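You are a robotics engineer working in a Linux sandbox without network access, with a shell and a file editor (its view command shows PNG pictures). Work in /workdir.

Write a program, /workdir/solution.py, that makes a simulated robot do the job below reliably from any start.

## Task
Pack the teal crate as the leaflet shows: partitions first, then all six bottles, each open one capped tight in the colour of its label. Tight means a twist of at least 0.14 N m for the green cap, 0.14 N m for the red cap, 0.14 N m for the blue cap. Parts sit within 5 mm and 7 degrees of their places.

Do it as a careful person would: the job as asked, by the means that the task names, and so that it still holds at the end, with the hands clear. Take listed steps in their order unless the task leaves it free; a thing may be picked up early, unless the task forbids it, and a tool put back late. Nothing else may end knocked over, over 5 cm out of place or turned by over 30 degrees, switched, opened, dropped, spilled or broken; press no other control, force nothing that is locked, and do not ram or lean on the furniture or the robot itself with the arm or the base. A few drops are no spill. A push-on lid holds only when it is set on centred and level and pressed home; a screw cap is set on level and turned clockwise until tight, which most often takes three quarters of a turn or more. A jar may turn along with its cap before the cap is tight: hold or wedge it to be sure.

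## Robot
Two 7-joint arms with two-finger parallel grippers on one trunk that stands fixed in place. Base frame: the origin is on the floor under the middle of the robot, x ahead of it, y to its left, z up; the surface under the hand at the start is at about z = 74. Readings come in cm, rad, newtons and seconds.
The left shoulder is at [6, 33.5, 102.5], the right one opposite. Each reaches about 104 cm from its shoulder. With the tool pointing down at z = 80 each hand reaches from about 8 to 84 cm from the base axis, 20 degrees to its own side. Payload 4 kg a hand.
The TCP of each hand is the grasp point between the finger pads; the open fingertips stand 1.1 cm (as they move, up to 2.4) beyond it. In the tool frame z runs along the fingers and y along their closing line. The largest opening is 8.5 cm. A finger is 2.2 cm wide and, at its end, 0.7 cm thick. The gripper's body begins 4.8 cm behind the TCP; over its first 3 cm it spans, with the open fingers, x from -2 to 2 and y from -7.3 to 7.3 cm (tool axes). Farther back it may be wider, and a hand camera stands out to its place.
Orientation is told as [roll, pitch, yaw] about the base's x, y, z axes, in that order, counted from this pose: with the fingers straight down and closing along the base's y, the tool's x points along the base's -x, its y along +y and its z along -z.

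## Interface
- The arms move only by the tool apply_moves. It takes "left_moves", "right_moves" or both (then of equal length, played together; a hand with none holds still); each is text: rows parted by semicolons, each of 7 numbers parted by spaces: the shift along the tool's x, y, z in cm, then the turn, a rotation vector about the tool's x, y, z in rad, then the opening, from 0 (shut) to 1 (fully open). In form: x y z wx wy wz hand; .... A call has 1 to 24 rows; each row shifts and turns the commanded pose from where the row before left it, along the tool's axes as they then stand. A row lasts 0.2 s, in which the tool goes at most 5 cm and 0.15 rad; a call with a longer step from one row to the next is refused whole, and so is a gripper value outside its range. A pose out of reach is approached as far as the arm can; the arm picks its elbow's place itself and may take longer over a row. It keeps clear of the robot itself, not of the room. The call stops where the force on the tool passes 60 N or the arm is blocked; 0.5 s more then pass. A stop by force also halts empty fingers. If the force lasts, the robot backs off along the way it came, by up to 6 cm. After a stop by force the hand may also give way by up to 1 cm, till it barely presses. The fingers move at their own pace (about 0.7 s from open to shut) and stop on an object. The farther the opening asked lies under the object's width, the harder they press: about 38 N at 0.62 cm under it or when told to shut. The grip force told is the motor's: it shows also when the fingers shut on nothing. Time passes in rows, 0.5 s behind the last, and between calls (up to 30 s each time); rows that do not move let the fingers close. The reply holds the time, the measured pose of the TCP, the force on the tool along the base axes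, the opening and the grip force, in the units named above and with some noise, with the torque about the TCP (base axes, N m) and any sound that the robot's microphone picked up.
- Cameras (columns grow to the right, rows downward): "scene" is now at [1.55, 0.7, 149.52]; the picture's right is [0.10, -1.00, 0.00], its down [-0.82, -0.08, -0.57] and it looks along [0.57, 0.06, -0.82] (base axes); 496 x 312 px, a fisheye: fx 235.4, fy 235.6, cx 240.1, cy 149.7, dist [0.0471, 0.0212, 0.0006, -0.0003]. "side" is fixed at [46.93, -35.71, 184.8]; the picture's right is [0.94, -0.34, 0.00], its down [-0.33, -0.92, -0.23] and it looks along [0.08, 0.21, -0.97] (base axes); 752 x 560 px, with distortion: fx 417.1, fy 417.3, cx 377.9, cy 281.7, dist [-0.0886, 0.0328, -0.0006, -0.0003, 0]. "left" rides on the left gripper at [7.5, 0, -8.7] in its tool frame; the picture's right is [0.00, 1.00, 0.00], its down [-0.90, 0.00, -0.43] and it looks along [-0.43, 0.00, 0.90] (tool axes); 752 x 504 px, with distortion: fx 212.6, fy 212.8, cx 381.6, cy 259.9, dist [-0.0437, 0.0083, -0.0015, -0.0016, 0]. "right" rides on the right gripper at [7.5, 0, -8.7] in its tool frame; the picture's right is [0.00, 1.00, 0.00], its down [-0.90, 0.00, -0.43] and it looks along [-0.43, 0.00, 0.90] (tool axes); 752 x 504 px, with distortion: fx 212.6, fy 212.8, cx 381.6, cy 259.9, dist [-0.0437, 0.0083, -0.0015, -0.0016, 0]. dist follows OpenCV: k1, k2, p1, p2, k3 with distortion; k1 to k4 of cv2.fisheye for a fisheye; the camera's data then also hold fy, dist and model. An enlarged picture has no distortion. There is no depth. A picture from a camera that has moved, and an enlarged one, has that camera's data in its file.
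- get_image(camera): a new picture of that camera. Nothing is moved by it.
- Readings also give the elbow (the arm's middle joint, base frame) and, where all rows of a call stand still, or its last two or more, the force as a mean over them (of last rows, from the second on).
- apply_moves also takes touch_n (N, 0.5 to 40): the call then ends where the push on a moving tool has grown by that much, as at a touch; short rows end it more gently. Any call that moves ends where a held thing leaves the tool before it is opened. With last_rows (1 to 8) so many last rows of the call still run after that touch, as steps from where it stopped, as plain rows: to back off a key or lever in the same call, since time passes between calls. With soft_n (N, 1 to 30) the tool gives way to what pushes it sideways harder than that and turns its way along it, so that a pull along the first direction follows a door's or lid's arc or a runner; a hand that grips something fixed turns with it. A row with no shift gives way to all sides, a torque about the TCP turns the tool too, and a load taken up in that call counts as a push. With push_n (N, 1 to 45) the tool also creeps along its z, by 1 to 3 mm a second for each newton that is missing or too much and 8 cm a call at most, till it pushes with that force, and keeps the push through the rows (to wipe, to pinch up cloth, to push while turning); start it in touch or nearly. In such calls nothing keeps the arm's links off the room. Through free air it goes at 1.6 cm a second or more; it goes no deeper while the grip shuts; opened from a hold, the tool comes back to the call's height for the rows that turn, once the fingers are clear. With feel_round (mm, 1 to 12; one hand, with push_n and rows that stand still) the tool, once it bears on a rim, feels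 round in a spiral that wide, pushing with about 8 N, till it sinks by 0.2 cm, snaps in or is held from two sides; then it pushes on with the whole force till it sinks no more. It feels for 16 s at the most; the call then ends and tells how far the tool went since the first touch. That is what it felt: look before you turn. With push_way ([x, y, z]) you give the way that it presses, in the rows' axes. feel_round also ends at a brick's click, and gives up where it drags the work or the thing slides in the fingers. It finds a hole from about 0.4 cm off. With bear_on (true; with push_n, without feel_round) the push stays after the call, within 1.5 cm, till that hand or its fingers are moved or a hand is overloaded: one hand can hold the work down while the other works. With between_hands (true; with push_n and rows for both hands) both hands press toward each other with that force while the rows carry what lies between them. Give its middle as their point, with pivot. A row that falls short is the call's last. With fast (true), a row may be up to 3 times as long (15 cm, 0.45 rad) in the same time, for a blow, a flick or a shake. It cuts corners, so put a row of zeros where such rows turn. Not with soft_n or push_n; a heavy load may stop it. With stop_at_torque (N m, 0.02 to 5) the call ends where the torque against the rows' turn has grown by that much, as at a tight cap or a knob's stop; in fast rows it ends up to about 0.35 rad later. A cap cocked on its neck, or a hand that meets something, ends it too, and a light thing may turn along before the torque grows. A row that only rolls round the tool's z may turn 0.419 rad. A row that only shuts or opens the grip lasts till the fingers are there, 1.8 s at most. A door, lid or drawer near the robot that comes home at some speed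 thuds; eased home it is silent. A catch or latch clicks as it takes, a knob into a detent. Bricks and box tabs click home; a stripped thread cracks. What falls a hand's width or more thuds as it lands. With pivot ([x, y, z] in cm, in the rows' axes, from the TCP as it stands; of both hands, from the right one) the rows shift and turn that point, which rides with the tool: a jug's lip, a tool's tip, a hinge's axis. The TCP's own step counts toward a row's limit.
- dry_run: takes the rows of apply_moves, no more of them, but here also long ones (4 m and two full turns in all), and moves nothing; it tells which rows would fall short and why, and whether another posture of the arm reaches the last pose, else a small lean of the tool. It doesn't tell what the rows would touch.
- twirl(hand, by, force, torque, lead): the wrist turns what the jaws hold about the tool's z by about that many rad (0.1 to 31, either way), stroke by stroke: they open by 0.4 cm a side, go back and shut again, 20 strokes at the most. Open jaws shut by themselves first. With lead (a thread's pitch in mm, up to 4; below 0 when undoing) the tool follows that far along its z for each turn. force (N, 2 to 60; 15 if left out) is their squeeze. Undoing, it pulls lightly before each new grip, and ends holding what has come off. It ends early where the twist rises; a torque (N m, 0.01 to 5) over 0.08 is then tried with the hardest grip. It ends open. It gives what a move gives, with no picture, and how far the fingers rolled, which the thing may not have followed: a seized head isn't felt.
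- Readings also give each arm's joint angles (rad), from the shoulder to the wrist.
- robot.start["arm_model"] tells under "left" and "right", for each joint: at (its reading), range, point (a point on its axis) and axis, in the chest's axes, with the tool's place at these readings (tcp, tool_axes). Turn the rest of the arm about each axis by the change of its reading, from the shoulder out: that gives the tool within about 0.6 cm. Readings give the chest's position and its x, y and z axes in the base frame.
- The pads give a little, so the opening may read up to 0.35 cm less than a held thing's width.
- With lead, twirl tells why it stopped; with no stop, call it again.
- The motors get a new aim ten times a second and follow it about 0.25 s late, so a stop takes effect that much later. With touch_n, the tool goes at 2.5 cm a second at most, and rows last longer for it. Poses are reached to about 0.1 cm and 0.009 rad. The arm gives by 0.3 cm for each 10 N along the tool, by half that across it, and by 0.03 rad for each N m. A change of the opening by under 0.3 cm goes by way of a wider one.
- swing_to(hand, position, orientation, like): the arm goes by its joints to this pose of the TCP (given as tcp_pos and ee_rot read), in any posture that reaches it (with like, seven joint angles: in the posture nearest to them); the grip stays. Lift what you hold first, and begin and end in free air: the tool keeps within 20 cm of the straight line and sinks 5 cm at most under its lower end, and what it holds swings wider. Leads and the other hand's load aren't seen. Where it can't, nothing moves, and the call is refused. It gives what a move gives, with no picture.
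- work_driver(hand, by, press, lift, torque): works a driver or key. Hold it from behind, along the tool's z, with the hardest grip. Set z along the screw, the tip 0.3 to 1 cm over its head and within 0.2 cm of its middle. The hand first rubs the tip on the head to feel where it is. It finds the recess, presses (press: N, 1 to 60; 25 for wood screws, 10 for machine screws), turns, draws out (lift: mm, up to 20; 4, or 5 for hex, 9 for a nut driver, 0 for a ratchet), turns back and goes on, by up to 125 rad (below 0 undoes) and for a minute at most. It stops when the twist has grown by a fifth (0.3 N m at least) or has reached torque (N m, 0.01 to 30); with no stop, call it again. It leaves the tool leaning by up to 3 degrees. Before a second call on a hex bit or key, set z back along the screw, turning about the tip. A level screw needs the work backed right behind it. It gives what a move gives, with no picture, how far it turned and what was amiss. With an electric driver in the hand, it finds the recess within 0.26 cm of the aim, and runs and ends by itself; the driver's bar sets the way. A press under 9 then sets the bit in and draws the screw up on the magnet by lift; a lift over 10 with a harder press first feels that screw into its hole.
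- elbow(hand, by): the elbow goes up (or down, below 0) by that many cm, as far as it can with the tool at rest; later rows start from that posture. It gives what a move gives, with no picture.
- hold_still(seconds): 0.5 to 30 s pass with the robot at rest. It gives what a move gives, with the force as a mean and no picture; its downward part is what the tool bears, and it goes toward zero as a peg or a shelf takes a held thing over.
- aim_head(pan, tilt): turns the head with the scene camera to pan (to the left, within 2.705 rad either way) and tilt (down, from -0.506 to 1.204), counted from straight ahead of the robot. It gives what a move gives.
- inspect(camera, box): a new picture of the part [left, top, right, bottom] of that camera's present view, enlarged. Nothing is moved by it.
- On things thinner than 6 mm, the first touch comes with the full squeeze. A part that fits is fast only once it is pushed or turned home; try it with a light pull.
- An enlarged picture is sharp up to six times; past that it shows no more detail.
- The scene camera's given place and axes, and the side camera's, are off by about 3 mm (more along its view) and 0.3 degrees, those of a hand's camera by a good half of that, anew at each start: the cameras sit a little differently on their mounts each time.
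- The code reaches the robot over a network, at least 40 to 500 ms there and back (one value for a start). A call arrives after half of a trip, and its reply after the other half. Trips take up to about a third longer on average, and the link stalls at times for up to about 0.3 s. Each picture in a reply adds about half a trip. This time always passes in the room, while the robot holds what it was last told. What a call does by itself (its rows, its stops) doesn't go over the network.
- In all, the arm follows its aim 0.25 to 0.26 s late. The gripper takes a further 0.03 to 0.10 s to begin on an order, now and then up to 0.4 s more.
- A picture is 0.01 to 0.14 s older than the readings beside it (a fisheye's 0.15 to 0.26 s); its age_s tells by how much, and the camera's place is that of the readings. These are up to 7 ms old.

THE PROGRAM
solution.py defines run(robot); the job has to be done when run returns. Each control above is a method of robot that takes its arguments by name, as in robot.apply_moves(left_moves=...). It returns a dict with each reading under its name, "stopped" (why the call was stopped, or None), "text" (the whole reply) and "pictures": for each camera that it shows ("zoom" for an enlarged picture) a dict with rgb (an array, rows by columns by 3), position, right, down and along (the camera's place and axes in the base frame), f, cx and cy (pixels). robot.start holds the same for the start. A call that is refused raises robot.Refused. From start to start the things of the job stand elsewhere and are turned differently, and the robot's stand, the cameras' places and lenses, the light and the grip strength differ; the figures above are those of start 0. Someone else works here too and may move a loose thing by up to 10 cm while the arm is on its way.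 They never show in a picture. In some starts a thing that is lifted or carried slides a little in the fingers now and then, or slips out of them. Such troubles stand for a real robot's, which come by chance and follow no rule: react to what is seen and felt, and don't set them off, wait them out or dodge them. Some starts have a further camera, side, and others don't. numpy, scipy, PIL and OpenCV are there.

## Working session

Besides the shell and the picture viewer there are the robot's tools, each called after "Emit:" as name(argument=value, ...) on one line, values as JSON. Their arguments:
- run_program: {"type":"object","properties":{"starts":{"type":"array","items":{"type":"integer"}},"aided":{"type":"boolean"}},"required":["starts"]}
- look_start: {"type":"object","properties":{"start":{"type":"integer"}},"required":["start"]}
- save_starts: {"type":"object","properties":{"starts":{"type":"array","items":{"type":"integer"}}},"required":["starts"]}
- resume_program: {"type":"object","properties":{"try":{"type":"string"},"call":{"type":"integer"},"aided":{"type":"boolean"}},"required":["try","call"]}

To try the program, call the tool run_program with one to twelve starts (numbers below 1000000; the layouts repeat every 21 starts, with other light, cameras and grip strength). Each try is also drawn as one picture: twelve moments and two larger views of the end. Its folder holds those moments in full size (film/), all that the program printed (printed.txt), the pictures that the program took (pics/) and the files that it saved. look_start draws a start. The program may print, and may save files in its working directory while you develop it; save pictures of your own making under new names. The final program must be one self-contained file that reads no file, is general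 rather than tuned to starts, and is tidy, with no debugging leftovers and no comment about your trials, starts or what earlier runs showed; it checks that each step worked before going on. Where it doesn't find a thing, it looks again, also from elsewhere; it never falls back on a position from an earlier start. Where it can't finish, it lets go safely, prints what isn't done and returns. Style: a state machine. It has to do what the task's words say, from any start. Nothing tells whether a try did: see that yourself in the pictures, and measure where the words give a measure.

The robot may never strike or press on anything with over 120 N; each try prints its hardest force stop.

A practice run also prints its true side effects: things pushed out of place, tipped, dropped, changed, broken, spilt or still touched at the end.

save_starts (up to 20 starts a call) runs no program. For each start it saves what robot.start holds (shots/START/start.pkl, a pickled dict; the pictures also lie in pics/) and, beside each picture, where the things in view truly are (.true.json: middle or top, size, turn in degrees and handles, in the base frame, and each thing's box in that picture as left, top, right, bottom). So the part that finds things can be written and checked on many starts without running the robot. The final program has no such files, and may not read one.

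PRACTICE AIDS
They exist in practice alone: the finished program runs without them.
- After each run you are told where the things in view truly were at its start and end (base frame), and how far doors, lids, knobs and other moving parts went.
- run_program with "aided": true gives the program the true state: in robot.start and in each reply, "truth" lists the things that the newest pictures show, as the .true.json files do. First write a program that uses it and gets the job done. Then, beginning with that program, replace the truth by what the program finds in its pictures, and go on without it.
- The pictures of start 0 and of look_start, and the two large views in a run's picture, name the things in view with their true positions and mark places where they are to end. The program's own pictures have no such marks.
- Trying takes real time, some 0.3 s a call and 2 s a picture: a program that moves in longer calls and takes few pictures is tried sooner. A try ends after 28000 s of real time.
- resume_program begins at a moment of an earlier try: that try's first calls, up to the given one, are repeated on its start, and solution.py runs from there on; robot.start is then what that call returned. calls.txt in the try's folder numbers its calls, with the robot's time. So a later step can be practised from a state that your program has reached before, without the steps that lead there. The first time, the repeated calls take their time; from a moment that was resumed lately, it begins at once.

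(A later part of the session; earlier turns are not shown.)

```bash
cd /workdir && cat src/5_job.py
```

```text
# --------------------------------------------------------------------------------------------------- job

TRIES = 6                       # for each thing
SNUG = 0.33                     # N m: the twist at which a cap counts as tight, well over the 0.14 asked for
NOTABLE = {"plate": 0.35, "bottle": 0.3, "cap": 0.12}        # a slide in the fingers that is more than noise
FEELERS = ((0, 0), (0, 0), (1, 0), (-1, 0), (0, 1), (0, -1), (2, 0), (-2, 0))       # offsets to try after a bump
LOOKOUTS = ((52, 14), (50, 42), (70, 30), (66, 4))          # spots for the left hand to search from


def shifted(route, before, after):
    """The route moved along with a thing whose frame has changed."""
    result = pose_of(after @ np.linalg.inv(before) @ frame(route))
    result[..., 5] = route[..., 5] + wrapped(result[..., 5] - route[..., 5])
    return result


class Packer:
    """The state machine: each state is a method that does one step, checks it and returns the next state."""

    def __init__(self, robot):
        readings = dict(robot.start)
        self.arms = [Arm(robot, name, readings) for name in ("left", "right")]
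        self.crate, self.holder = Thing("crate", "crate", "teal"), Thing("partition holder", "holder", "wood")
        self.parts = parts_list()
        self.things = [Thing("leaflet", "leaflet", "paper"), self.crate] + self.parts + [self.holder]
        self.eyes = Eyes(robot, self.arms, self.things)
        self.thing, self.arm = self.crate, self.arms[0]     # what is being worked on, and by which arm
        self.plan = self.route = self.pick_route = self.first_sight = None
        self.bumps = 0

    def run(self):
        state = self.survey
        for _ in range(600):
            try:
                state = state()
            except Exception as trouble:
                print(f"Trouble with the {self.thing.name}: {trouble}")
                self.thing.failures += 1
                state = self.recover if self.thing.failures < TRIES else None
            if state is None:
                break
        self.finish()

    # Moving about

    def other(self, arm):
        return self.arms[arm is self.arms[0]]

    def nearer_arm(self, thing):
        return min(self.arms, key=lambda arm: norm(thing.position - arm.shoulder))

    def travel(self, arm, pose, joints=None):
        """Takes an empty hand to the pose by a swing high over the table."""
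        high = arm.aloft(pose)
        joints = arm.posture(high) if joints is None else joints
        if arm.aim[2] < ALOFT - 1:
            arm.go(arm.aloft(arm.aim))
        between = pose_of(arm.chain(np.linspace(arm.joints, joints, 12)[1:-1])[0])
        if clearance(between, arm.opening, skins(self.things)).min() < 1:
            arm.swing(arm.rest, arm.rest_joints)
        arm.swing(high, joints)
        if pose[2] < high[2] - 0.1:
            arm.go(arm.near_aim(pose))

    def park(self, arm):
        if norm(arm.aim - arm.rest) > 0.1:
            self.travel(arm, arm.rest, arm.rest_joints)
        if arm.opening < FULL_OPENING:
            arm.grip(FULL_OPENING)

    def look_down_on(self, thing, turn=1.5):
        """Brings the nearer hand over the thing, for a clear view of it."""
        arm = self.arm = self.nearer_arm(thing)
        self.park(self.other(arm))
        self.travel(arm, lookout(arm, thing.position, (arm.side * turn) % TURN, 26))
        arm.grip(FULL_OPENING)
        return arm

    def withdraw(self, arm):
        """Lets go and takes the hand straight out from between the things."""
        arm.load, arm.aim = None, arm.pose
        if arm.aim[2] < ALOFT - 1:
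            arm.grip(min(arm.width + SLACK, FULL_OPENING))
            arm.aim, wrist = arm.pose, frame(arm.pose)[:3, 2]
            if wrist[2] < 0.4:
                arm.go(arm.aim + (*4.5 * wrist[:2], 0, 0, 0, 0), pace=0.8)
            arm.go(lifted(arm.aim, 3), arm.aloft(arm.aim, 4), pace=(0.8, 2.5))
        arm.grip(FULL_OPENING)

    def put_back(self, arm):
        """Sets the load down where it was taken from."""
        way = plan_carry(arm, self.pick_route, self.things)
        if way:
            arm.go(*way[0], pace=STRIDE)
        else:
            arm.go(arm.eased(lifted(arm.aim, max(CLEAR - arm.load.position[2], 0))),
                   arm.eased(lifted(self.pick_route[2], CLEAR - TABLE)))
        if not arm.move(self.pick_route[1], pace=0.5, touch_n=4):
            arm.move(lifted(self.pick_route[2], -0.5), pace=0.25, touch_n=3)

    # Looking

    def locate(self, thing, arm=None):
        """Finds a thing close to where it is thought to be. Tells its frame before."""
        before = thing.frame
        if not self.eyes.locate(arm or self.arm, thing):
            raise Trouble(f"the {thing.name} is not where it was")
        if thing.bottle and thing.packed:
            thing.bottle.frame = at(*thing.position[:2], thing.bottle.position[2])
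        return before

    def search(self, wanted):
        """Looks for all loose things all over the table, and from more spots as long as a wanted one is missing."""
        pictures = self.eyes.head_views() + [self.eyes.overview(arm.name) for arm in self.arms]
        missing = [thing for thing in self.things if thing.kind != "plate" and not thing.packed]
        for (x, y), arm in itertools.product(LOOKOUTS, self.arms):
            missing = [thing for thing in missing if not self.eyes.find(thing, pictures, places(thing))]
            if not set(missing) & set(wanted):
                break
            self.park(self.other(arm))
            self.travel(arm, lookout(arm, np.array([x, y * arm.side]), np.pi + 1.6 * arm.side, 36))
            pictures = pictures[-2:] + [self.eyes.overview(arm.name)]
        return missing

    def seat(self):
        """Where the present thing belongs."""
        if self.thing.bottle:
            return at(*self.thing.bottle.position) @ at(z=CAP_HOME)
        return self.crate.frame @ self.thing.seat

    def check_load(self):
        """Checks that the load is still in the fingers, and follows it where it has slid."""
        arm = self.arm
        if not arm.holding:
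            raise Trouble("it slipped out of the fingers")
        slide = self.eyes.in_hand(arm, self.plan.hold) @ np.linalg.inv(self.first_sight)
        slid = norm(carried(slide, arm.load.ends) - arm.load.ends).max()
        arm.hold = slide @ self.plan.hold if slid > NOTABLE[arm.load.kind] else self.plan.hold
        arm.load.frame = frame(arm.pose) @ np.linalg.inv(arm.hold)

    # States that prepare the job

    def survey(self):
        """Gets the arms out of the head's view and finds the crate."""
        for arm in self.arms:
            self.park(arm)
        if self.crate in self.search([self.crate]):
            raise Trouble("it is nowhere to be seen")
        return self.calibrate

    def calibrate(self):
        """Learns how the cameras sit on their mounts, from views of the crate from several sides."""
        for arm in self.arms:
            pictures = []
            for turn, height in ((0.7, 28), (2.2, 19), (4.1, 28), (5.6, 19))[::-arm.side]:
                self.travel(arm, lookout(arm, self.crate.position, turn, height))
                if not pictures:
                    self.locate(self.crate, arm)
                pictures.append(self.eyes.picture(arm.name, self.crate.surroundings(1.5)))
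            self.eyes.calibrate_hand(arm, pictures, self.crate)
            self.park(arm)
        self.eyes.calibrate_head(self.crate)
        return self.choose_side

    def choose_side(self):
        """The crate is alike both ways round: the open bottles go to the side where the hands can tighten them."""
        def cost(side):
            model = [Thing("crate", "crate", "teal", frame=side)] + parts_list()
            for part in model[1:]:
                part.frame, part.capped = side @ part.seat, True
            fixed = [thing for thing in model + self.things[:1] if thing.kind != "cap"]
            plans = [plan_tightening(self.arms, cap, cap.bottle.position, -side[:3, 1], skins(fixed, cap.bottle))
                     for cap in model if cap.kind == "cap"]
            return sum(plan.cost if plan else 100 for plan in plans)

        self.search([thing for thing in self.things if thing.kind not in ("leaflet", "plate")])
        sides = [side for side in (self.crate.frame, self.crate.frame @ at(yaw=np.pi)) if side[0, 1] > -0.5]
        self.crate.frame = min(sides, key=cost) if len(sides) > 1 else sides[0]
        return self.choose_part

    def choose_part(self):
        """Takes the parts in the leaflet's order, and then the caps that are still to be tightened."""
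        for self.thing in self.parts:
            if not self.thing.packed:
                return self.find_partitions if self.thing.kind == "plate" and not self.thing.base else self.approach
        for self.thing in self.parts:
            if self.thing.kind == "cap" and not self.thing.tight:
                return self.hold_bottle
        return self.inspect_work

    def find_partitions(self):
        """Finds from above how the holder is turned and which partition stands in which groove."""
        if self.holder.frame is None:
            raise Trouble("its holder is nowhere to be seen")
        arm = self.look_down_on(self.holder, 1.5 + 0.7 * (self.thing.failures % 3))
        pictures = [self.eyes.picture(arm.name, self.holder.surroundings(7))]
        if not self.eyes.find(self.holder, pictures, places(self.holder, 6)):
            raise Trouble("its holder is not where it was")
        self.eyes.find_plates([self.eyes.picture(arm.name, self.holder.surroundings(3))], self.holder)
        if self.thing.frame is None:
            raise Trouble("it is not in the holder")
        return self.approach

    # States that bring a part to its place

    def approach(self):
        """Brings a hand over the thing and looks whether it is still there."""
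        thing = self.thing
        if thing.frame is None:
            raise Trouble("it is nowhere to be seen")
        plan = self.plan = plan_transfer(self.arms, thing, self.seat(), self.things)
        if plan is None:
            raise Trouble("no hand can bring it to its place")
        arm, before = plan.arm, thing.frame
        self.arm = arm
        self.park(self.other(arm))
        self.travel(arm, plan.route[0], plan.joints)
        if self.eyes.refresh(arm):
            return self.approach
        self.locate(thing)
        if distance(before, thing.frame) > 1.5:
            return self.approach
        self.route = shifted(plan.route, before, thing.frame)
        return self.grasp

    def grasp(self):
        """Looks once more from just above the thing, then goes down round it and shuts the fingers."""
        arm, thing = self.arm, self.thing
        arm.go(self.route[1], opening=WIDE[thing.kind])
        before = self.locate(thing)
        if distance(before, thing.frame) > 1:
            return self.approach
        self.pick_route = shifted(self.route, before, thing.frame)
        arm.go(self.pick_route[1])
        if arm.move(self.pick_route[2], pace=0.35, touch_n=4):
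            raise Trouble("the fingers met something on the way down")
        arm.settle(self.pick_route[2])
        arm.grip(0)
        arm.load, arm.hold, thing.base, self.bumps = thing, self.plan.hold, None, 0
        if not arm.holding:
            raise Trouble(f"the fingers shut to {arm.width} cm")
        return self.lift

    def lift(self):
        """Notes how the thing looks in the fingers, and lifts it off."""
        arm, (_, near, low) = self.arm, self.pick_route
        arm.wait()
        self.first_sight = self.eyes.in_hand(arm, arm.hold) if self.thing.round else arm.hold
        arm.go(near if self.thing.kind == "plate" else lifted(low, SKIM[self.thing.kind]), pace=0.6)
        return self.carry

    def carry(self):
        """Carries the thing a stretch of its way, and looks ahead before the next one."""
        arm = self.arm
        if self.thing.round or not arm.holding:
            self.check_load()
        self.eyes.refresh(arm)
        self.route, poses, heights = plan_delivery(arm, self.seat(), self.things)
        stops = [index for index in range(4, min(10, len(poses) - 5)) if heights[index:index + 2].max() < 4]
        arm.go(*poses[:stops[-1] + 1 if stops else None], pace=STRIDE + 0.1)
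        return self.carry if stops else self.line_up

    def line_up(self):
        """Looks where exactly the thing's place is, and brings it right over that."""
        arm, thing, seat, hover = self.arm, self.thing, self.seat(), self.arm.aim
        goal = frame(self.route[2]) @ np.linalg.inv(arm.hold)
        self.check_load()
        if not self.eyes.locate(arm, self.crate) and not self.eyes.refresh(arm):
            raise Trouble("the crate is not where it was")
        if distance(seat, self.seat()) > 1.2:
            return self.carry
        if thing.kind == "cap":
            arm.go(lifted(hover, 2), over_mouth(arm, thing.bottle, self.eyes.mounts[arm.name][:3, 3]), pace=2)
            self.eyes.locate_mouth(arm, thing.bottle)
            arm.go(lifted(hover, 2), hover, pace=2)
        low = arm.near_aim(pose_of(self.seat() @ np.linalg.inv(seat) @ goal @ arm.hold))
        self.route = np.array([self.route[0], lifted(low, entry_height(thing) + 0.6), low])
        return self.insert

    def insert(self):
        """Lowers the thing by feel; where it bumps into something, it is lined up again a little to one side."""
        arm, thing = self.arm, self.thing
        offset = at(yaw=self.route[2, 5])[:3, :2] @ FEELERS[self.bumps] * (0.25 if thing.kind == "bottle" else 0.17)
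        _, entry, low = self.route + (*offset, 0, 0, 0)
        arm.go(arm.eased(lifted(entry, max(arm.aim[2] - entry[2], 0)), reach=72.7), pace=1.0)
        bumped = arm.move(entry, pace=0.4, touch_n=4)
        if not bumped:
            arm.settle(entry)
            if thing.kind == "cap":
                landed = arm.move(lifted(low, -0.2), pace=0.12, touch_n=2.5)
            else:
                bumped = arm.move(lifted(entry, -1.8), pace=0.1, touch_n=2.5 + self.bumps / 2)
                landed = bumped or arm.move(lifted(low, 0.6), lifted(low, -0.6), pace=(0.4, 0.12), touch_n=4 + self.bumps)
            if landed and arm.holding and arm.pose[2] - low[2] < (0.75 if thing.kind == "cap" else 1.4):
                return self.screw if thing.kind == "cap" else self.release
        self.bumps += 1
        arm.go(lifted(arm.aim, entry[2] + 0.7 - arm.aim[2]), pace=0.8)
        if self.bumps == len(FEELERS):
            raise Trouble("it does not go into its place")
        return self.line_up

    def screw(self):
        """Turns the cap down its thread under a light push, stroke by stroke, until the bottle turns along."""
        arm, cap = self.arm, self.thing
        axis, start, turned, angle = cap.position, arm.pose, 0.0, 0.0
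        first, last = (free_turn(arm, axis, way, skins(self.things, cap, cap.bottle)) for way in (1, -1))
        down = (-frame(start)[2, :3] * arm.TO_TOOL).tolist()
        arm.load, cap.base, cap.bottle.capped = None, self.crate, True
        while True:
            stroke = min(angle - last, 2.1 * TURN - turned)
            stopped = arm.move(*about_axis(arm.aim, axis, steps(0, -stroke)), spin=0.14, push_n=8, push_way=down)
            if stopped or abs(arm.width - cap.width) > 0.35:
                raise Trouble(f"it does not turn down: {stopped}")
            turned += stroke
            if turned > 2.05 * TURN:
                return self.release
            arm.grip(cap.width + SLACK)
            arm.aim = arm.pose
            sunk = min(start[2] - arm.aim[2], 0.3)
            arm.go(*about_axis(lifted(start, -sunk), axis, steps(angle - stroke, first)), spin=0.14)
            arm.grip(0)
            angle = first

    def release(self):
        """Lets go, goes up and looks whether the thing is in its place."""
        arm, thing = self.arm, self.thing
        self.withdraw(arm)
        thing.frame = at(*thing.position[:2], self.seat()[2, 3]) if thing.round else self.seat()
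        thing.base = self.crate
        if not self.eyes.locate(arm, thing):
            raise Trouble("it does not show in its place")
        return self.choose_part

    # States that tighten a cap

    def hold_bottle(self):
        """One hand takes the bottle by its shoulder, so that it cannot turn along with its cap."""
        cap = self.thing
        plan = self.plan = plan_tightening(self.arms, cap, cap.bottle.position, -self.crate.frame[:3, 1],
                                           skins(self.things, cap, cap.bottle))
        if plan is None:
            raise Trouble("the hands cannot both reach it")
        arm, before = plan.holder, cap.bottle.frame
        self.arm = arm
        self.park(plan.turner)
        self.travel(arm, plan.holder_route[0], plan.holder_joints)
        if self.eyes.refresh(arm):
            return self.hold_bottle
        self.locate(cap)
        plan.holder_route = shifted(plan.holder_route, before, cap.bottle.frame)
        plan.turner_route = shifted(plan.turner_route, before, cap.bottle.frame)
        arm.go(plan.holder_route[1], pace=1.5, spin=0.08, opening=SHOULDER_WIDTH + 1.0)
        arm.settle(plan.holder_route[1])
        if arm.move(plan.holder_route[2], pace=0.3, touch_n=4):
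            raise Trouble("the holding hand met something")
        arm.settle(plan.holder_route[2])
        arm.grip(0)
        if abs(arm.width - SHOULDER_WIDTH) > 0.5:
            raise Trouble(f"the holding hand shut to {arm.width} cm")
        return self.take_cap

    def take_cap(self):
        """The other hand comes down round the cap."""
        cap, plan = self.thing, self.plan
        arm, before = plan.turner, cap.bottle.frame
        self.arm = arm
        self.travel(arm, plan.turner_route[0], plan.turner_joints)
        self.locate(cap)
        self.route = shifted(plan.turner_route, before, cap.bottle.frame)
        arm.go(self.route[1], opening=cap.width + 1.0)
        arm.settle(self.route[1])
        if arm.move(self.route[2], pace=0.3, touch_n=4):
            raise Trouble("the turning hand met something")
        return self.tighten

    def tighten(self):
        """Turns the cap in small steps, with a grip light enough to slip before the thread strips."""
        arm, cap, low = self.arm, self.thing, self.route[2]
        for stroke in range(12):
            arm.settle(low)
            arm.wait()
            rest, twists = arm.reading("torque")[2], [0.0]
            arm.grip(cap.width - 0.47 - 0.03 * min(stroke, 3))
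            for pose in about_axis(low, cap.bottle.position, -np.arange(0.1, self.plan.stroke, 0.1)):
                arm.go(pose)
                arm.wait()
                twists.append(arm.reading("torque")[2] - rest)
                if min(twists[-2:]) > SNUG:
                    cap.tight = True
                    return self.let_go
            arm.grip(cap.width + SLACK)
            arm.go(*about_axis(low, cap.bottle.position, steps(arm.aim[5] - low[5], 0)), spin=0.14)
        raise Trouble("it does not get tight")

    def let_go(self):
        """Takes the turning hand away, then the holding one."""
        plan = self.plan
        self.withdraw(plan.turner)
        self.locate(self.thing)
        self.park(plan.turner)
        plan.holder.grip(SHOULDER_WIDTH + 1.0)
        plan.holder.go(plan.holder_route[1], plan.holder_route[0], pace=(0.8, 1.5), spin=0.08)
        return self.choose_part

    # States that check and mend

    def inspect_work(self):
        """Looks from above whether every bottle and cap is in its place."""
        self.thing = self.crate
        self.look_down_on(self.crate)
        self.locate(self.crate)
        for self.thing in self.parts:
            if self.thing.round:
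                self.locate(self.thing)
        return None

    def free_hands(self):
        for arm in sorted(self.arms, key=lambda arm: abs(arm.pose[4])):
            if arm.holding:
                self.put_back(arm)
            self.withdraw(arm)

    def recover(self):
        """Frees both hands after a step has failed, and looks where the present thing is now."""
        thing = self.thing
        self.free_hands()
        if thing is self.crate and not any(part.packed for part in self.parts):
            return self.survey
        missing = self.search([self.crate])
        if thing in missing or thing.packed or thing.kind == "plate" and not thing.base:
            return self.look_in_crate
        return self.choose_part

    def look_in_crate(self):
        """Looks whether the present thing has come to its place after all, and else searches for it."""
        thing = self.thing
        arm = self.look_down_on(self.crate, 0.8 + 0.7 * (thing.failures % 3))
        self.locate(self.crate)
        thing.frame, thing.base = self.seat(), self.crate
        if not self.eyes.locate(arm, thing):
            thing.frame, thing.base, thing.tight = None, None, False
        if thing.bottle:
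            thing.bottle.capped = thing.packed
        if thing.frame is None:
            self.search([thing])
        return self.choose_part

    def finish(self):
        """Leaves the hands empty and clear of the things, and tells what is not done."""
        try:
            self.free_hands()
            for arm in self.arms:
                self.park(arm)
        except Exception as trouble:
            print(f"The hands could not be parked: {trouble}")
        undone = [f"the {part.name} is not {'tight' if part.packed else 'in its place'}"
                  for part in self.parts if not part.packed or part.kind == "cap" and not part.tight]
        print("Not done: " + "; ".join(undone) if undone else "The crate is packed and the caps are tight.")


def run(robot):
    Packer(robot).run()
```

```bash
cd /workdir && cat src/1_model.py src/2_arm.py
```

```text
"""Packs the teal sauce crate as its leaflet shows: partitions, capped bottles, open bottles, caps.

Lengths are in cm, angles in rad. A pose is (x, y, z, roll, pitch, yaw) in the base frame; a frame is its
4 x 4 matrix. A thing's frame lies in the middle of its foot. A hand's frame lies in its TCP, with x pointing
away from its camera, y along the closing line and z up towards the wrist.
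"""
import itertools
from dataclasses import dataclass

import cv2
import numpy as np
from scipy import ndimage
from scipy.sparse.csgraph import dijkstra
from scipy.spatial.transform import Rotation

TABLE = 74.0
CLEAR = TABLE + 16.2            # whatever is above this passes over every bottle, also those in the crate
ALOFT = TABLE + 24.0            # a hand that swings at this height stays above every bottle
CRATE_FLOOR, CRATE_RIM = 0.5, 6.8
PITCH = 5.4                     # from one cell of the crate to the next
PLATE_HEIGHT, PLATE_THICKNESS = 6.0, 0.3
GROOVE_FLOOR, GROOVES = 0.6, (-3.8, 0.0, 3.8)
CAP_RADIUS, CAP_HEIGHT = 1.6, 1.6
CAP_LOOSE, CAP_HOME = 13.0, 12.7        # height of a cap's foot on its bottle, set on and screwed down
FULL_OPENING = 8.5
TURN = 2 * np.pi

# Name, colour of the contents, colour of label and cap, cell (column, row), whether it comes capped.
BOTTLES = (
    ("ketchup", "dark red", "white", (-1, 1), True),
    ("fish sauce", "brown", "yellow", (0, 1), True),
    ("chilli sauce", "orange", "black", (1, 1), True),
    ("vinegar", "cream", "green", (-1, -1), False),
    ("soy sauce", "black", "red", (0, -1), False),
    ("cooking oil", "gold", "blue", (1, -1), False),
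)


# ---------------------------------------------------------------------------------------------- geometry

def frame(pose):
    pose = np.asarray(pose, float)
    flat = pose.reshape(-1, 6)
    result = np.tile(np.eye(4), (len(flat), 1, 1))
    result[:, :3, :3] = Rotation.from_euler("xyz", flat[:, 3:]).as_matrix()
    result[:, :3, 3] = flat[:, :3]
    return result.reshape(pose.shape[:-1] + (4, 4))


def at(x=0.0, y=0.0, z=0.0, roll=0.0, pitch=0.0, yaw=0.0):
    """Frames from pose parts, which may be arrays."""
    return frame(np.stack(np.broadcast_arrays(x, y, z, roll, pitch, yaw), -1))


def pose_of(frames):
    angles = Rotation.from_matrix(frames[..., :3, :3].reshape(-1, 3, 3)).as_euler("xyz")
    return np.concatenate([frames[..., :3, 3], angles.reshape(frames.shape[:-2] + (3,))], -1)


def carried(frames, points):
    """Points given in the frames' axes, in the axes that the frames are given in."""
    return points @ np.swapaxes(frames[..., :3, :3], -1, -2) + frames[..., None, :3, 3]


def lifted(poses, rise):
    result = np.array(poses, float)
    result[..., 2] += rise
    return result


def nudged(frames, changes, pivots=None):
    """The frames after changes that are given in the pivots' axes, or else in level axes at the frames."""
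    if pivots is None:
        pivots = at(*np.moveaxis(frames[..., :3, 3], -1, 0), yaw=np.arctan2(-frames[..., 0, 1], frames[..., 1, 1]))
    return pivots @ frame(changes) @ np.linalg.inv(pivots) @ frames


def wrapped(angle):
    return (angle + np.pi) % TURN - np.pi


def norm(vectors):
    return np.linalg.norm(vectors, axis=-1)


def distance(before, after):
    """How far a thing has moved, with a turn counted at 8 cm from its middle."""
    return norm(after[..., :3, 3] - before[..., :3, 3]) + 8 * norm(after[..., :3, 0] - before[..., :3, 0])


def ring(radius, z, count=12):
    angles = np.arange(count) * TURN / count
    return np.stack([radius * np.cos(angles), radius * np.sin(angles), np.full(count, z)], 1)


def grid(*axes):
    return np.array(list(itertools.product(*axes)), float)


def outline(half_x, half_y, z, spacing=0.7):
    xs, ys = (np.linspace(-half, half, int(2 * half / spacing) + 2) for half in (half_x, half_y))
    return np.vstack([grid(xs, (-half_y, half_y), [z]), grid((-half_x, half_x), ys, [z])])


def fingertips(opening):
    """How far the fingertips stand beyond the TCP; the fingers swing on an arc."""
    return np.sqrt(5.75 ** 2 - (opening / 2 - 0.57) ** 2) - 3.3


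def hand_boxes(opening):
    """The half of a hand with y > 0 as boxes, each with its span in x, y and z."""
    pad, tip = opening / 2, -fingertips(opening)
    return np.array([
        [(-1.1, 1.1), (pad, pad + 0.75), (tip, tip + 0.6)],
        [(-1.1, 1.1), (pad, pad + 1.3), (tip + 0.6, tip + 3.75)],
        [(-2.0, 2.0), (pad, min(pad + 3.5, 7.3)), (tip + 3.7, 4.8)],
        [(-2.2, 2.2), (0.0, 6.3 + pad / 4), (4.8, 7.8)],
        [(-4.4, 5.7), (0.0, 4.6), (7.8, 35.0)],
        [(-9.7, -3.7), (0.0, 2.2), (8.3, 11.7)],
        [(-7.5, 0.0), (0.0, 4.6), (15.0, 18.5)],
    ])


def hand_skin(opening, spacing=1.0):
    """Points along the edges of a hand's boxes."""
    points = []
    for box in hand_boxes(opening):
        for axis, (low, high) in enumerate(box):
            spans = list(box)
            spans[axis] = np.linspace(low, high, int((high - low) / spacing) + 2)
            points.append(grid(*spans))
    points = np.vstack(points)
    return np.vstack([points, points * (1, -1, 1)])


def clearance(poses, opening, obstacles):
    """The gap between a hand at each of the poses and the nearest obstacle point or the table."""
    frames, boxes = frame(poses), hand_boxes(opening)
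    corners = hand_skin(opening, spacing=100)
    gaps = carried(frames, corners)[..., 2].min(-1) - TABLE + 0.5
    for index, inverse in enumerate(np.linalg.inv(frames)):
        local = carried(inverse, obstacles)
        local = local[(norm(local[:, :2]) < 12) & (local[:, 2] > -4.5)]
        if len(local):
            local[:, 1] = abs(local[:, 1])
            outside = abs(local[:, None] - boxes.mean(2)) - np.ptp(boxes, axis=2) / 2
            gap = norm(np.maximum(outside, 0)) + np.minimum(outside.max(2), 0)
            gaps[index] = min(gaps[index], gap.min())
    return gaps


# ------------------------------------------------------------------------------------------------ things

BOARD = at(y=6.7, z=13.25, roll=1.103)      # the middle of the leaflet, which leans back from its front edge


@dataclass
class Piece:
    """A convex piece of a thing, of one colour."""
    colour: str
    corners: np.ndarray
    spots: np.ndarray           # points that show its colour
    facing: np.ndarray = None   # the way each spot faces, if another piece may hide it


def block(colour, half_x, half_y, low, high, spacing=3.0):
    spots = [outline(half_x - 0.1, half_y - 0.1, z, spacing) for z in (low, high)]
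    return Piece(colour, grid((-half_x, half_x), (-half_y, half_y), (low, high)), np.vstack(spots))


def turned(colour, *profile):
    """A round piece from the radii and heights of its profile."""
    radii, heights = np.transpose(profile)
    slope = (radii[0] - radii[-1]) / np.ptp(heights)
    spots = [ring(np.interp(z, heights, radii) - 0.1, z, 9) for z in (heights[0] + 0.6, heights[-1] - 0.6)]
    return Piece(colour, np.vstack([ring(*point, 48) for point in profile]), np.vstack(spots),
                 np.tile(ring(1, slope, 9), (2, 1)))


def cap_piece(colour, foot):
    corners = [ring(radius, foot + z, 48) for radius, z in ((1.58, 0.05), (1.58, 1.43), (1.48, 1.58))]
    return Piece(colour, np.vstack(corners), np.vstack([ring(1.3, foot + z, 7) for z in (0.2, 1.5)]))


@dataclass(eq=False)
class Thing:
    name: str
    kind: str                   # leaflet, crate, holder, plate, bottle or cap
    colour: str                 # of a bottle: that of its label
    contents: str = ""
    length: float = 0.0
    capped: bool = False
    seat: np.ndarray = None     # its place in the crate's frame
    bottle: "Thing" = None      # the bottle that a cap belongs on
    frame: np.ndarray = None    # where it was last seen
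    base: "Thing" = None        # the crate or holder that it stands in
    tight: bool = False
    failures: int = 0

    @property
    def position(self):
        return self.frame[:3, 3]

    @property
    def packed(self):
        return self.base is not None and self.base.kind == "crate"

    @property
    def round(self):
        return self.kind in ("bottle", "cap")

    @property
    def width(self):
        """What the gripper reads when it holds the thing."""
        if self.kind == "plate":
            return PLATE_THICKNESS
        return 2.5 if self.kind == "bottle" and not self.capped else 3.15

    @property
    def ends(self):
        """The two ends of its foot, in its own frame."""
        return grid((-self.length / 2, self.length / 2), [0], [0])

    def pieces(self):
        """What a camera sees of the thing."""
        if self.kind == "leaflet":
            return [Piece("paper", carried(BOARD, outline(21.0, 14.85, 0, 100)), carried(BOARD, outline(20.4, 14.3, 0, 3)))]
        if self.kind == "crate":
            return [block("teal", 8.18, 5.44, 0.0, 6.7), block("teal", 9.46, 3.56, 6.18, 6.58),
                    block("teal", 8.16, 5.68, 6.13, 6.66), block("teal", 8.16, 5.68, 0.25, 0.8)]
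        if self.kind == "holder":
            return [Piece("wood", grid((-8.47, 8.47), (-5.47, 5.47), (0.0, 1.98)),
                          grid(np.linspace(-8.1, 8.1, 10), (-5.1, -2.7, -1.1, 1.1, 2.7, 5.1), [2.0]))]
        if self.kind == "plate" and self.base:
            return [block("tan", self.length / 2 - 0.02, PLATE_THICKNESS / 2, 5.84, 5.84, spacing=0.4)]
        if self.kind == "plate":
            half = self.length / 2 - 0.02
            return [Piece("card", grid((-half, half), (-0.15, 0.15), (0.05, 5.9)),
                          grid(np.linspace(0.4 - half, half - 0.4, 10), [0], (0.45, 2.1, 3.9, 5.5)))]
        if self.kind == "cap":
            return [cap_piece(self.colour, 0.0)]
        return [turned(self.contents, (2.15, 0.5), (2.25, 4.15)), turned(self.colour, (2.32, 4.15), (2.32, 7.92)),
                turned(self.contents, (2.28, 7.92), (2.02, 9.0), (1.58, 10.35))
                ] + [cap_piece(self.colour, CAP_HOME)] * self.capped

    def solids(self):
        return [carried(self.frame, piece.corners) for piece in self.pieces()]

    def surroundings(self, margin):
        """The corners of a box round the thing."""
        corners = np.vstack([piece.corners for piece in self.pieces()])
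        low, high = corners.min(0) - margin, corners.max(0) + margin
        return carried(self.frame, grid((low[0], high[0]), (low[1], high[1]), (0, high[2] - margin)))

    def skin(self):
        """Points on the thing that a hand has to stay clear of."""
        if self.kind == "leaflet":
            points = [carried(BOARD, grid(np.linspace(-22, 22, 25), np.linspace(-15, 15.5, 18), [0.7]))]
        elif self.kind == "crate":
            points = [outline(8.25, 5.7, z) for z in (CRATE_RIM, 3.5)] + [
                outline(7.95, 5.25, CRATE_RIM), grid((-9.5, 9.5), np.linspace(-3.6, 3.6, 9), [6.2]),
                grid((-3.2, -2.2, 2.2, 3.2), (-4.65, 4.65), [6.1]), grid((-7.35, 7.35), (-0.5, 0.5), [6.1])]
        elif self.kind == "holder":
            points = [grid(np.linspace(-8.5, 8.5, 18), np.linspace(-5.5, 5.5, 12), [2.0])]
        elif self.kind == "plate":
            points = [outline(self.length / 2, PLATE_THICKNESS / 2, z, 0.5) for z in (PLATE_HEIGHT, 4.5)]
        elif self.kind == "cap":
            points = [ring(radius, z) for radius, z in ((0.7, 1.6), (1.6, 1.6), (1.6, 0.8), (1.6, 0.0))]
        else:
            neck = ((0.7, 14.3), (1.6, 14.3), (1.6, 12.7)) if self.capped else ((1.3, 14.0), (1.5, 12.4))
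            body = ((1.4, 11.0), (1.8, 10.0), (2.1, 9.0), (2.3, 7.8), (2.3, 5.2), (2.3, 2.6))
            points = [ring(radius, z) for radius, z in neck + body]
        return carried(self.frame, np.vstack(points))


def skins(things, *but):
    """The points that a hand has to stay clear of, from all things whose place is known but the given ones."""
    return np.vstack([np.zeros((1, 3))] + [thing.skin() for thing in things
                                           if thing.frame is not None and thing not in but])


def parts_list():
    """The partitions, bottles and caps, in the leaflet's order."""
    plates = [Thing("long partition", "plate", "tan", length=15.6, seat=at(z=CRATE_FLOOR))] + [
        Thing(f"{which} short partition", "plate", "tan", length=10.2,
              seat=at(x=side * PITCH / 2, z=CRATE_FLOOR, yaw=np.pi / 2))
        for which, side in (("first", -1), ("second", 1))]
    bottles = [Thing(f"{name} bottle", "bottle", label, contents, capped=capped,
                     seat=at(column * PITCH, row * PITCH / 2, CRATE_FLOOR))
               for name, contents, label, (column, row), capped in BOTTLES]
    caps = [Thing(f"{bottle.colour} cap", "cap", bottle.colour, bottle=bottle, seat=bottle.seat @ at(z=CAP_HOME))
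            for bottle in bottles if not bottle.capped]
    return plates + bottles + caps


class Trouble(Exception):
    """A step did not work out."""


# -------------------------------------------------------------------------------------------------- arms

class Arm:
    """One arm: its readings, its moves, and a model of its joints to rehearse moves with."""

    TO_TOOL = np.array([-1.0, 1.0, -1.0])       # from the hand's axes to those of the rows
    UPRIGHT = np.array([0.0, 0.5, 0.0, 1.3, 0.0, np.pi - 1.8, 0.0])
    WRIST = 30.95                               # from the TCP to the wrist

    def __init__(self, robot, name, readings):
        self.robot, self.name, self.readings = robot, name, readings
        self.side = 1 if name == "left" else -1
        model = readings["arm_model"][name]
        chest = np.eye(4)
        chest[:3, :3], chest[:3, 3] = np.transpose(readings["chest axes"]), readings["chest position"]
        self.zero, self.limits = np.array(model["at"]), np.array(model["range"])
        self.points = carried(chest, np.array(model["point"]))
        self.axes = np.array(model["axis"]) @ chest[:3, :3].T
        self.axes /= norm(self.axes)[:, None]
        self.end = np.eye(4)
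        self.end[:3, :3], self.end[:3, 3] = np.transpose(model["tool_axes"]) * self.TO_TOOL, model["tcp"]
        self.end = chest @ self.end
        self.shoulder = self.points[1]
        self.aim = self.unwound(self.reading("tcp_pos", "ee_rot"), self.joints)
        self.opening = FULL_OPENING
        self.load = self.hold = None            # the thing in the hand, and the hand's frame in that thing's frame
        self.rest = self.unwound([40.0, 44.0 * self.side, TABLE + 36, 0.0, -0.4, -1.0 * self.side])
        self.rest_joints = self.posture(self.rest)

    # Readings

    def reading(self, *names):
        return np.hstack([self.readings[f"{self.name}_{name}"] for name in names])

    @property
    def joints(self):
        return self.reading("joint angles")

    @property
    def width(self):
        return self.reading("grip_width")[0]

    @property
    def pose(self):
        return self.near_aim(self.reading("tcp_pos", "ee_rot"))

    @property
    def holding(self):
        """Whether the fingers stand as far apart as the load is wide."""
        return bool(self.load) and abs(self.width - self.load.width) < (0.17 if self.load.kind == "plate" else 0.35)

    def near_aim(self, pose):
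        """The same pose with its yaw within half a turn of the present aim."""
        return np.append(pose[:5], self.aim[5] + wrapped(pose[5] - self.aim[5]))

    def unwound(self, poses, joints=None):
        """The same poses with the yaw that keeps the last joint within its range, or that goes with its angle."""
        poses = np.array(poses, float)
        out = poses[..., :3] - self.shoulder
        middle = np.arctan2(out[..., 1], out[..., 0]) + np.pi - (0 if joints is None else self.side * joints[6])
        poses[..., 5] = middle + wrapped(poses[..., 5] - middle)
        return poses

    # Model

    def chain(self, joints):
        """For each set of joint angles: the hand's frame, and a point on each joint's axis and its direction."""
        total = np.tile(np.eye(4), (len(joints), 1, 1))
        points, axes = np.empty((2, len(joints), 7, 3))
        for index, (point, axis) in enumerate(zip(self.points, self.axes)):
            points[:, index], axes[:, index] = total[:, :3, :3] @ point + total[:, :3, 3], total[:, :3, :3] @ axis
            step = np.tile(np.eye(4), (len(joints), 1, 1))
            step[:, :3, :3] = Rotation.from_rotvec(np.outer(joints[:, index] - self.zero[index], axis)).as_matrix()
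            step[:, :3, 3] = point - step[:, :3, :3] @ point
            total = total @ step
        return total @ self.end, points, axes

    def links(self, joints):
        """Points along the arm from its shoulder to its gripper, for each set of joint angles."""
        points = self.chain(joints.reshape(-1, 7))[1][:, (1, 3, 5, 6)]
        points = [points[:, :-1] + share * np.diff(points, axis=1) for share in np.linspace(0, 1, 6)]
        return np.concatenate(points, 1).reshape(joints.shape[:-1] + (-1, 3))

    def follow(self, joints, goals):
        """One step of least joint motion towards the goal frames, and how far off they were."""
        hand, points, axes = self.chain(joints)
        jacobian = np.concatenate([np.cross(axes, hand[:, None, :3, 3] - points) / 100, axes], 2)
        turn = Rotation.from_matrix(goals[:, :3, :3] @ np.swapaxes(hand[:, :3, :3], 1, 2)).as_rotvec()
        error = np.hstack([(goals[:, :3, 3] - hand[:, :3, 3]) / 100, turn])
        weights = np.linalg.solve(np.swapaxes(jacobian, 1, 2) @ jacobian + 3e-5 * np.eye(6), error[..., None])
        return joints + np.clip((jacobian @ weights)[..., 0], -0.5, 0.5), 100 * norm(error)

    def rehearse(self, routes, joints=None):
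        """Plays routes of poses through, from the given joint angles or else from an elbow-up posture.

        Returns the joint angles at each pose and each route's strain, infinite where the arm cannot follow.
        """
        count = len(routes)
        from_upright = joints is None
        joints = np.tile(self.UPRIGHT if from_upright else joints, (count, 1))
        last = self.unwound(pose_of(self.chain(joints[:1])[0]), joints[0])
        postures, room = [], np.full((count, 7), np.inf)
        for goal in np.swapaxes(routes, 0, 1):
            way = goal - last
            steps = int(max(norm(way[:, :3]).max() / 7, abs(way[:, 3:]).max() / 0.35)) + 1
            for share in np.append(np.arange(1, steps + 1) / steps, [1, 1]):
                goals = frame(last + share * way)
                joints, miss = self.follow(self.follow(joints, goals)[0], goals)
                if postures or (not from_upright and share > 0.3) or share == 1:
                    room = np.minimum(room, np.minimum(joints - self.limits[:, 0], self.limits[:, 1] - joints))
            room[miss > 0.1] = 0
            postures.append(joints)
            last = goal
        strain = 12 * (np.maximum(0.5 - room, 0) ** 2).sum(1)
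        return np.stack(postures, 1), np.where(room.min(1) > 0.13, strain, np.inf)

    def posture(self, pose):
        """Joint angles for the pose, with the elbow up."""
        postures, strain = self.rehearse(pose[None, None])
        if np.isinf(strain[0]):
            raise Trouble(f"the {self.name} hand does not reach {pose[:3].round()}")
        return postures[0, 0]

    def aloft(self, poses, rise=0.0):
        """The poses at a height from which the arm may swing, and higher by at least the given rise."""
        return self.eased(lifted(poses, np.maximum(ALOFT - poses[..., 2], rise)))

    def eased(self, poses, reach=70.5):
        """The poses, tipped outwards about the TCP as far as it takes to bring the wrist within reach."""
        frames = frame(poses)
        out = frames[..., :3, 3] - self.shoulder
        axis = np.cross(out, (0, 0, 1))
        axis /= norm(axis)[..., None]
        for _ in range(40):
            too_far = norm(out + self.WRIST * frames[..., :3, 2]) > reach
            if not too_far.any():
                break
            tip = Rotation.from_rotvec((0.02 * too_far[..., None] * axis).reshape(-1, 3)).as_matrix()
            frames[..., :3, :3] = tip.reshape(frames.shape[:-2] + (3, 3)) @ frames[..., :3, :3]
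        result = pose_of(frames)
        result[..., 5] = poses[..., 5] + wrapped(result[..., 5] - poses[..., 5])
        return result

    # Moves

    def call(self, control, **arguments):
        reply = getattr(self.robot, control)(**arguments)
        self.readings.update(reply)
        if self.load:
            self.load.frame = frame(self.pose) @ np.linalg.inv(self.hold)
        return reply

    def move(self, *poses, pace=2.5, spin=0.13, opening=None, **options):
        """Goes through the poses by so many cm and rad a row (pace may be one for each). Tells why it stopped."""
        path = [self.aim]
        for pose, step in zip(poses, np.broadcast_to(pace, len(poses))):
            way = pose - path[-1]
            count = int(max(norm(way[:3]) / step, norm(way[3:]) / spin)) + 1
            path += list(path[-1] + np.outer(np.arange(1, count + 1) / count, way))
        if opening is not None:
            self.opening = opening
        frames = frame(path)
        steps = np.linalg.inv(frames[:-1]) @ frames[1:]
        rows = np.column_stack([steps[:, :3, 3] * self.TO_TOOL,
                                Rotation.from_matrix(steps[:, :3, :3]).as_rotvec() * self.TO_TOOL,
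                                np.full(len(steps), self.opening / FULL_OPENING)])
        for first in range(0, len(rows), 24):
            text = ";".join(" ".join(f"{value:.5f}" for value in row) for row in rows[first:first + 24])
            stopped = self.call("apply_moves", **{f"{self.name}_moves": text}, **options)["stopped"]
            self.aim = path[min(first + 24, len(rows))]
            if stopped:
                self.resync(path[first:first + 25])
                return stopped
        if "push_n" in options or norm((self.pose - self.aim)[:3]) > 0.6:
            self.aim = self.pose
        return None

    def resync(self, path):
        """Takes the measured pose, which lies somewhere on the path, as the aim."""
        self.aim = min(path, key=lambda pose: abs(wrapped(pose[5] - self.pose[5])))
        self.aim = self.pose

    def go(self, *poses, **options):
        """A move through free air that has to arrive."""
        stopped = self.move(*poses, **options)
        if stopped or norm((self.pose - poses[-1])[:3]) > 1.0:
            raise Trouble(f"the {self.name} hand did not get through: {stopped or 'out of reach'}")

    def settle(self, pose, tolerance=0.05):
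        """Goes to the pose and takes out what error is left."""
        self.go(pose, pace=1.0)
        for _ in range(3):
            self.wait()
            error = pose - self.pose
            if norm(error[:3]) + 5 * norm(error[3:]) < 2 * tolerance:
                break
            self.move(self.aim + 0.8 * error)
            self.aim = np.array(pose)

    def grip(self, opening):
        return self.move(self.aim, opening=opening)

    def wait(self, seconds=0.5):
        self.call("hold_still", seconds=seconds)

    def swing(self, pose, joints):
        """Goes by the joints into the given posture."""
        try:
            self.call("swing_to", hand=self.name, position=pose[:3].tolist(),
                      orientation=wrapped(pose[3:]).tolist(), like=joints.tolist())
        except self.robot.Refused as refusal:
            raise Trouble(f"the {self.name} arm cannot swing there: {refusal}")
        self.aim = self.unwound(pose, self.joints)
        if norm((self.pose - self.aim)[:3]) > 1.0:
            self.aim = self.unwound(self.pose, self.joints)
            raise Trouble(f"the {self.name} arm did not end its swing")
```

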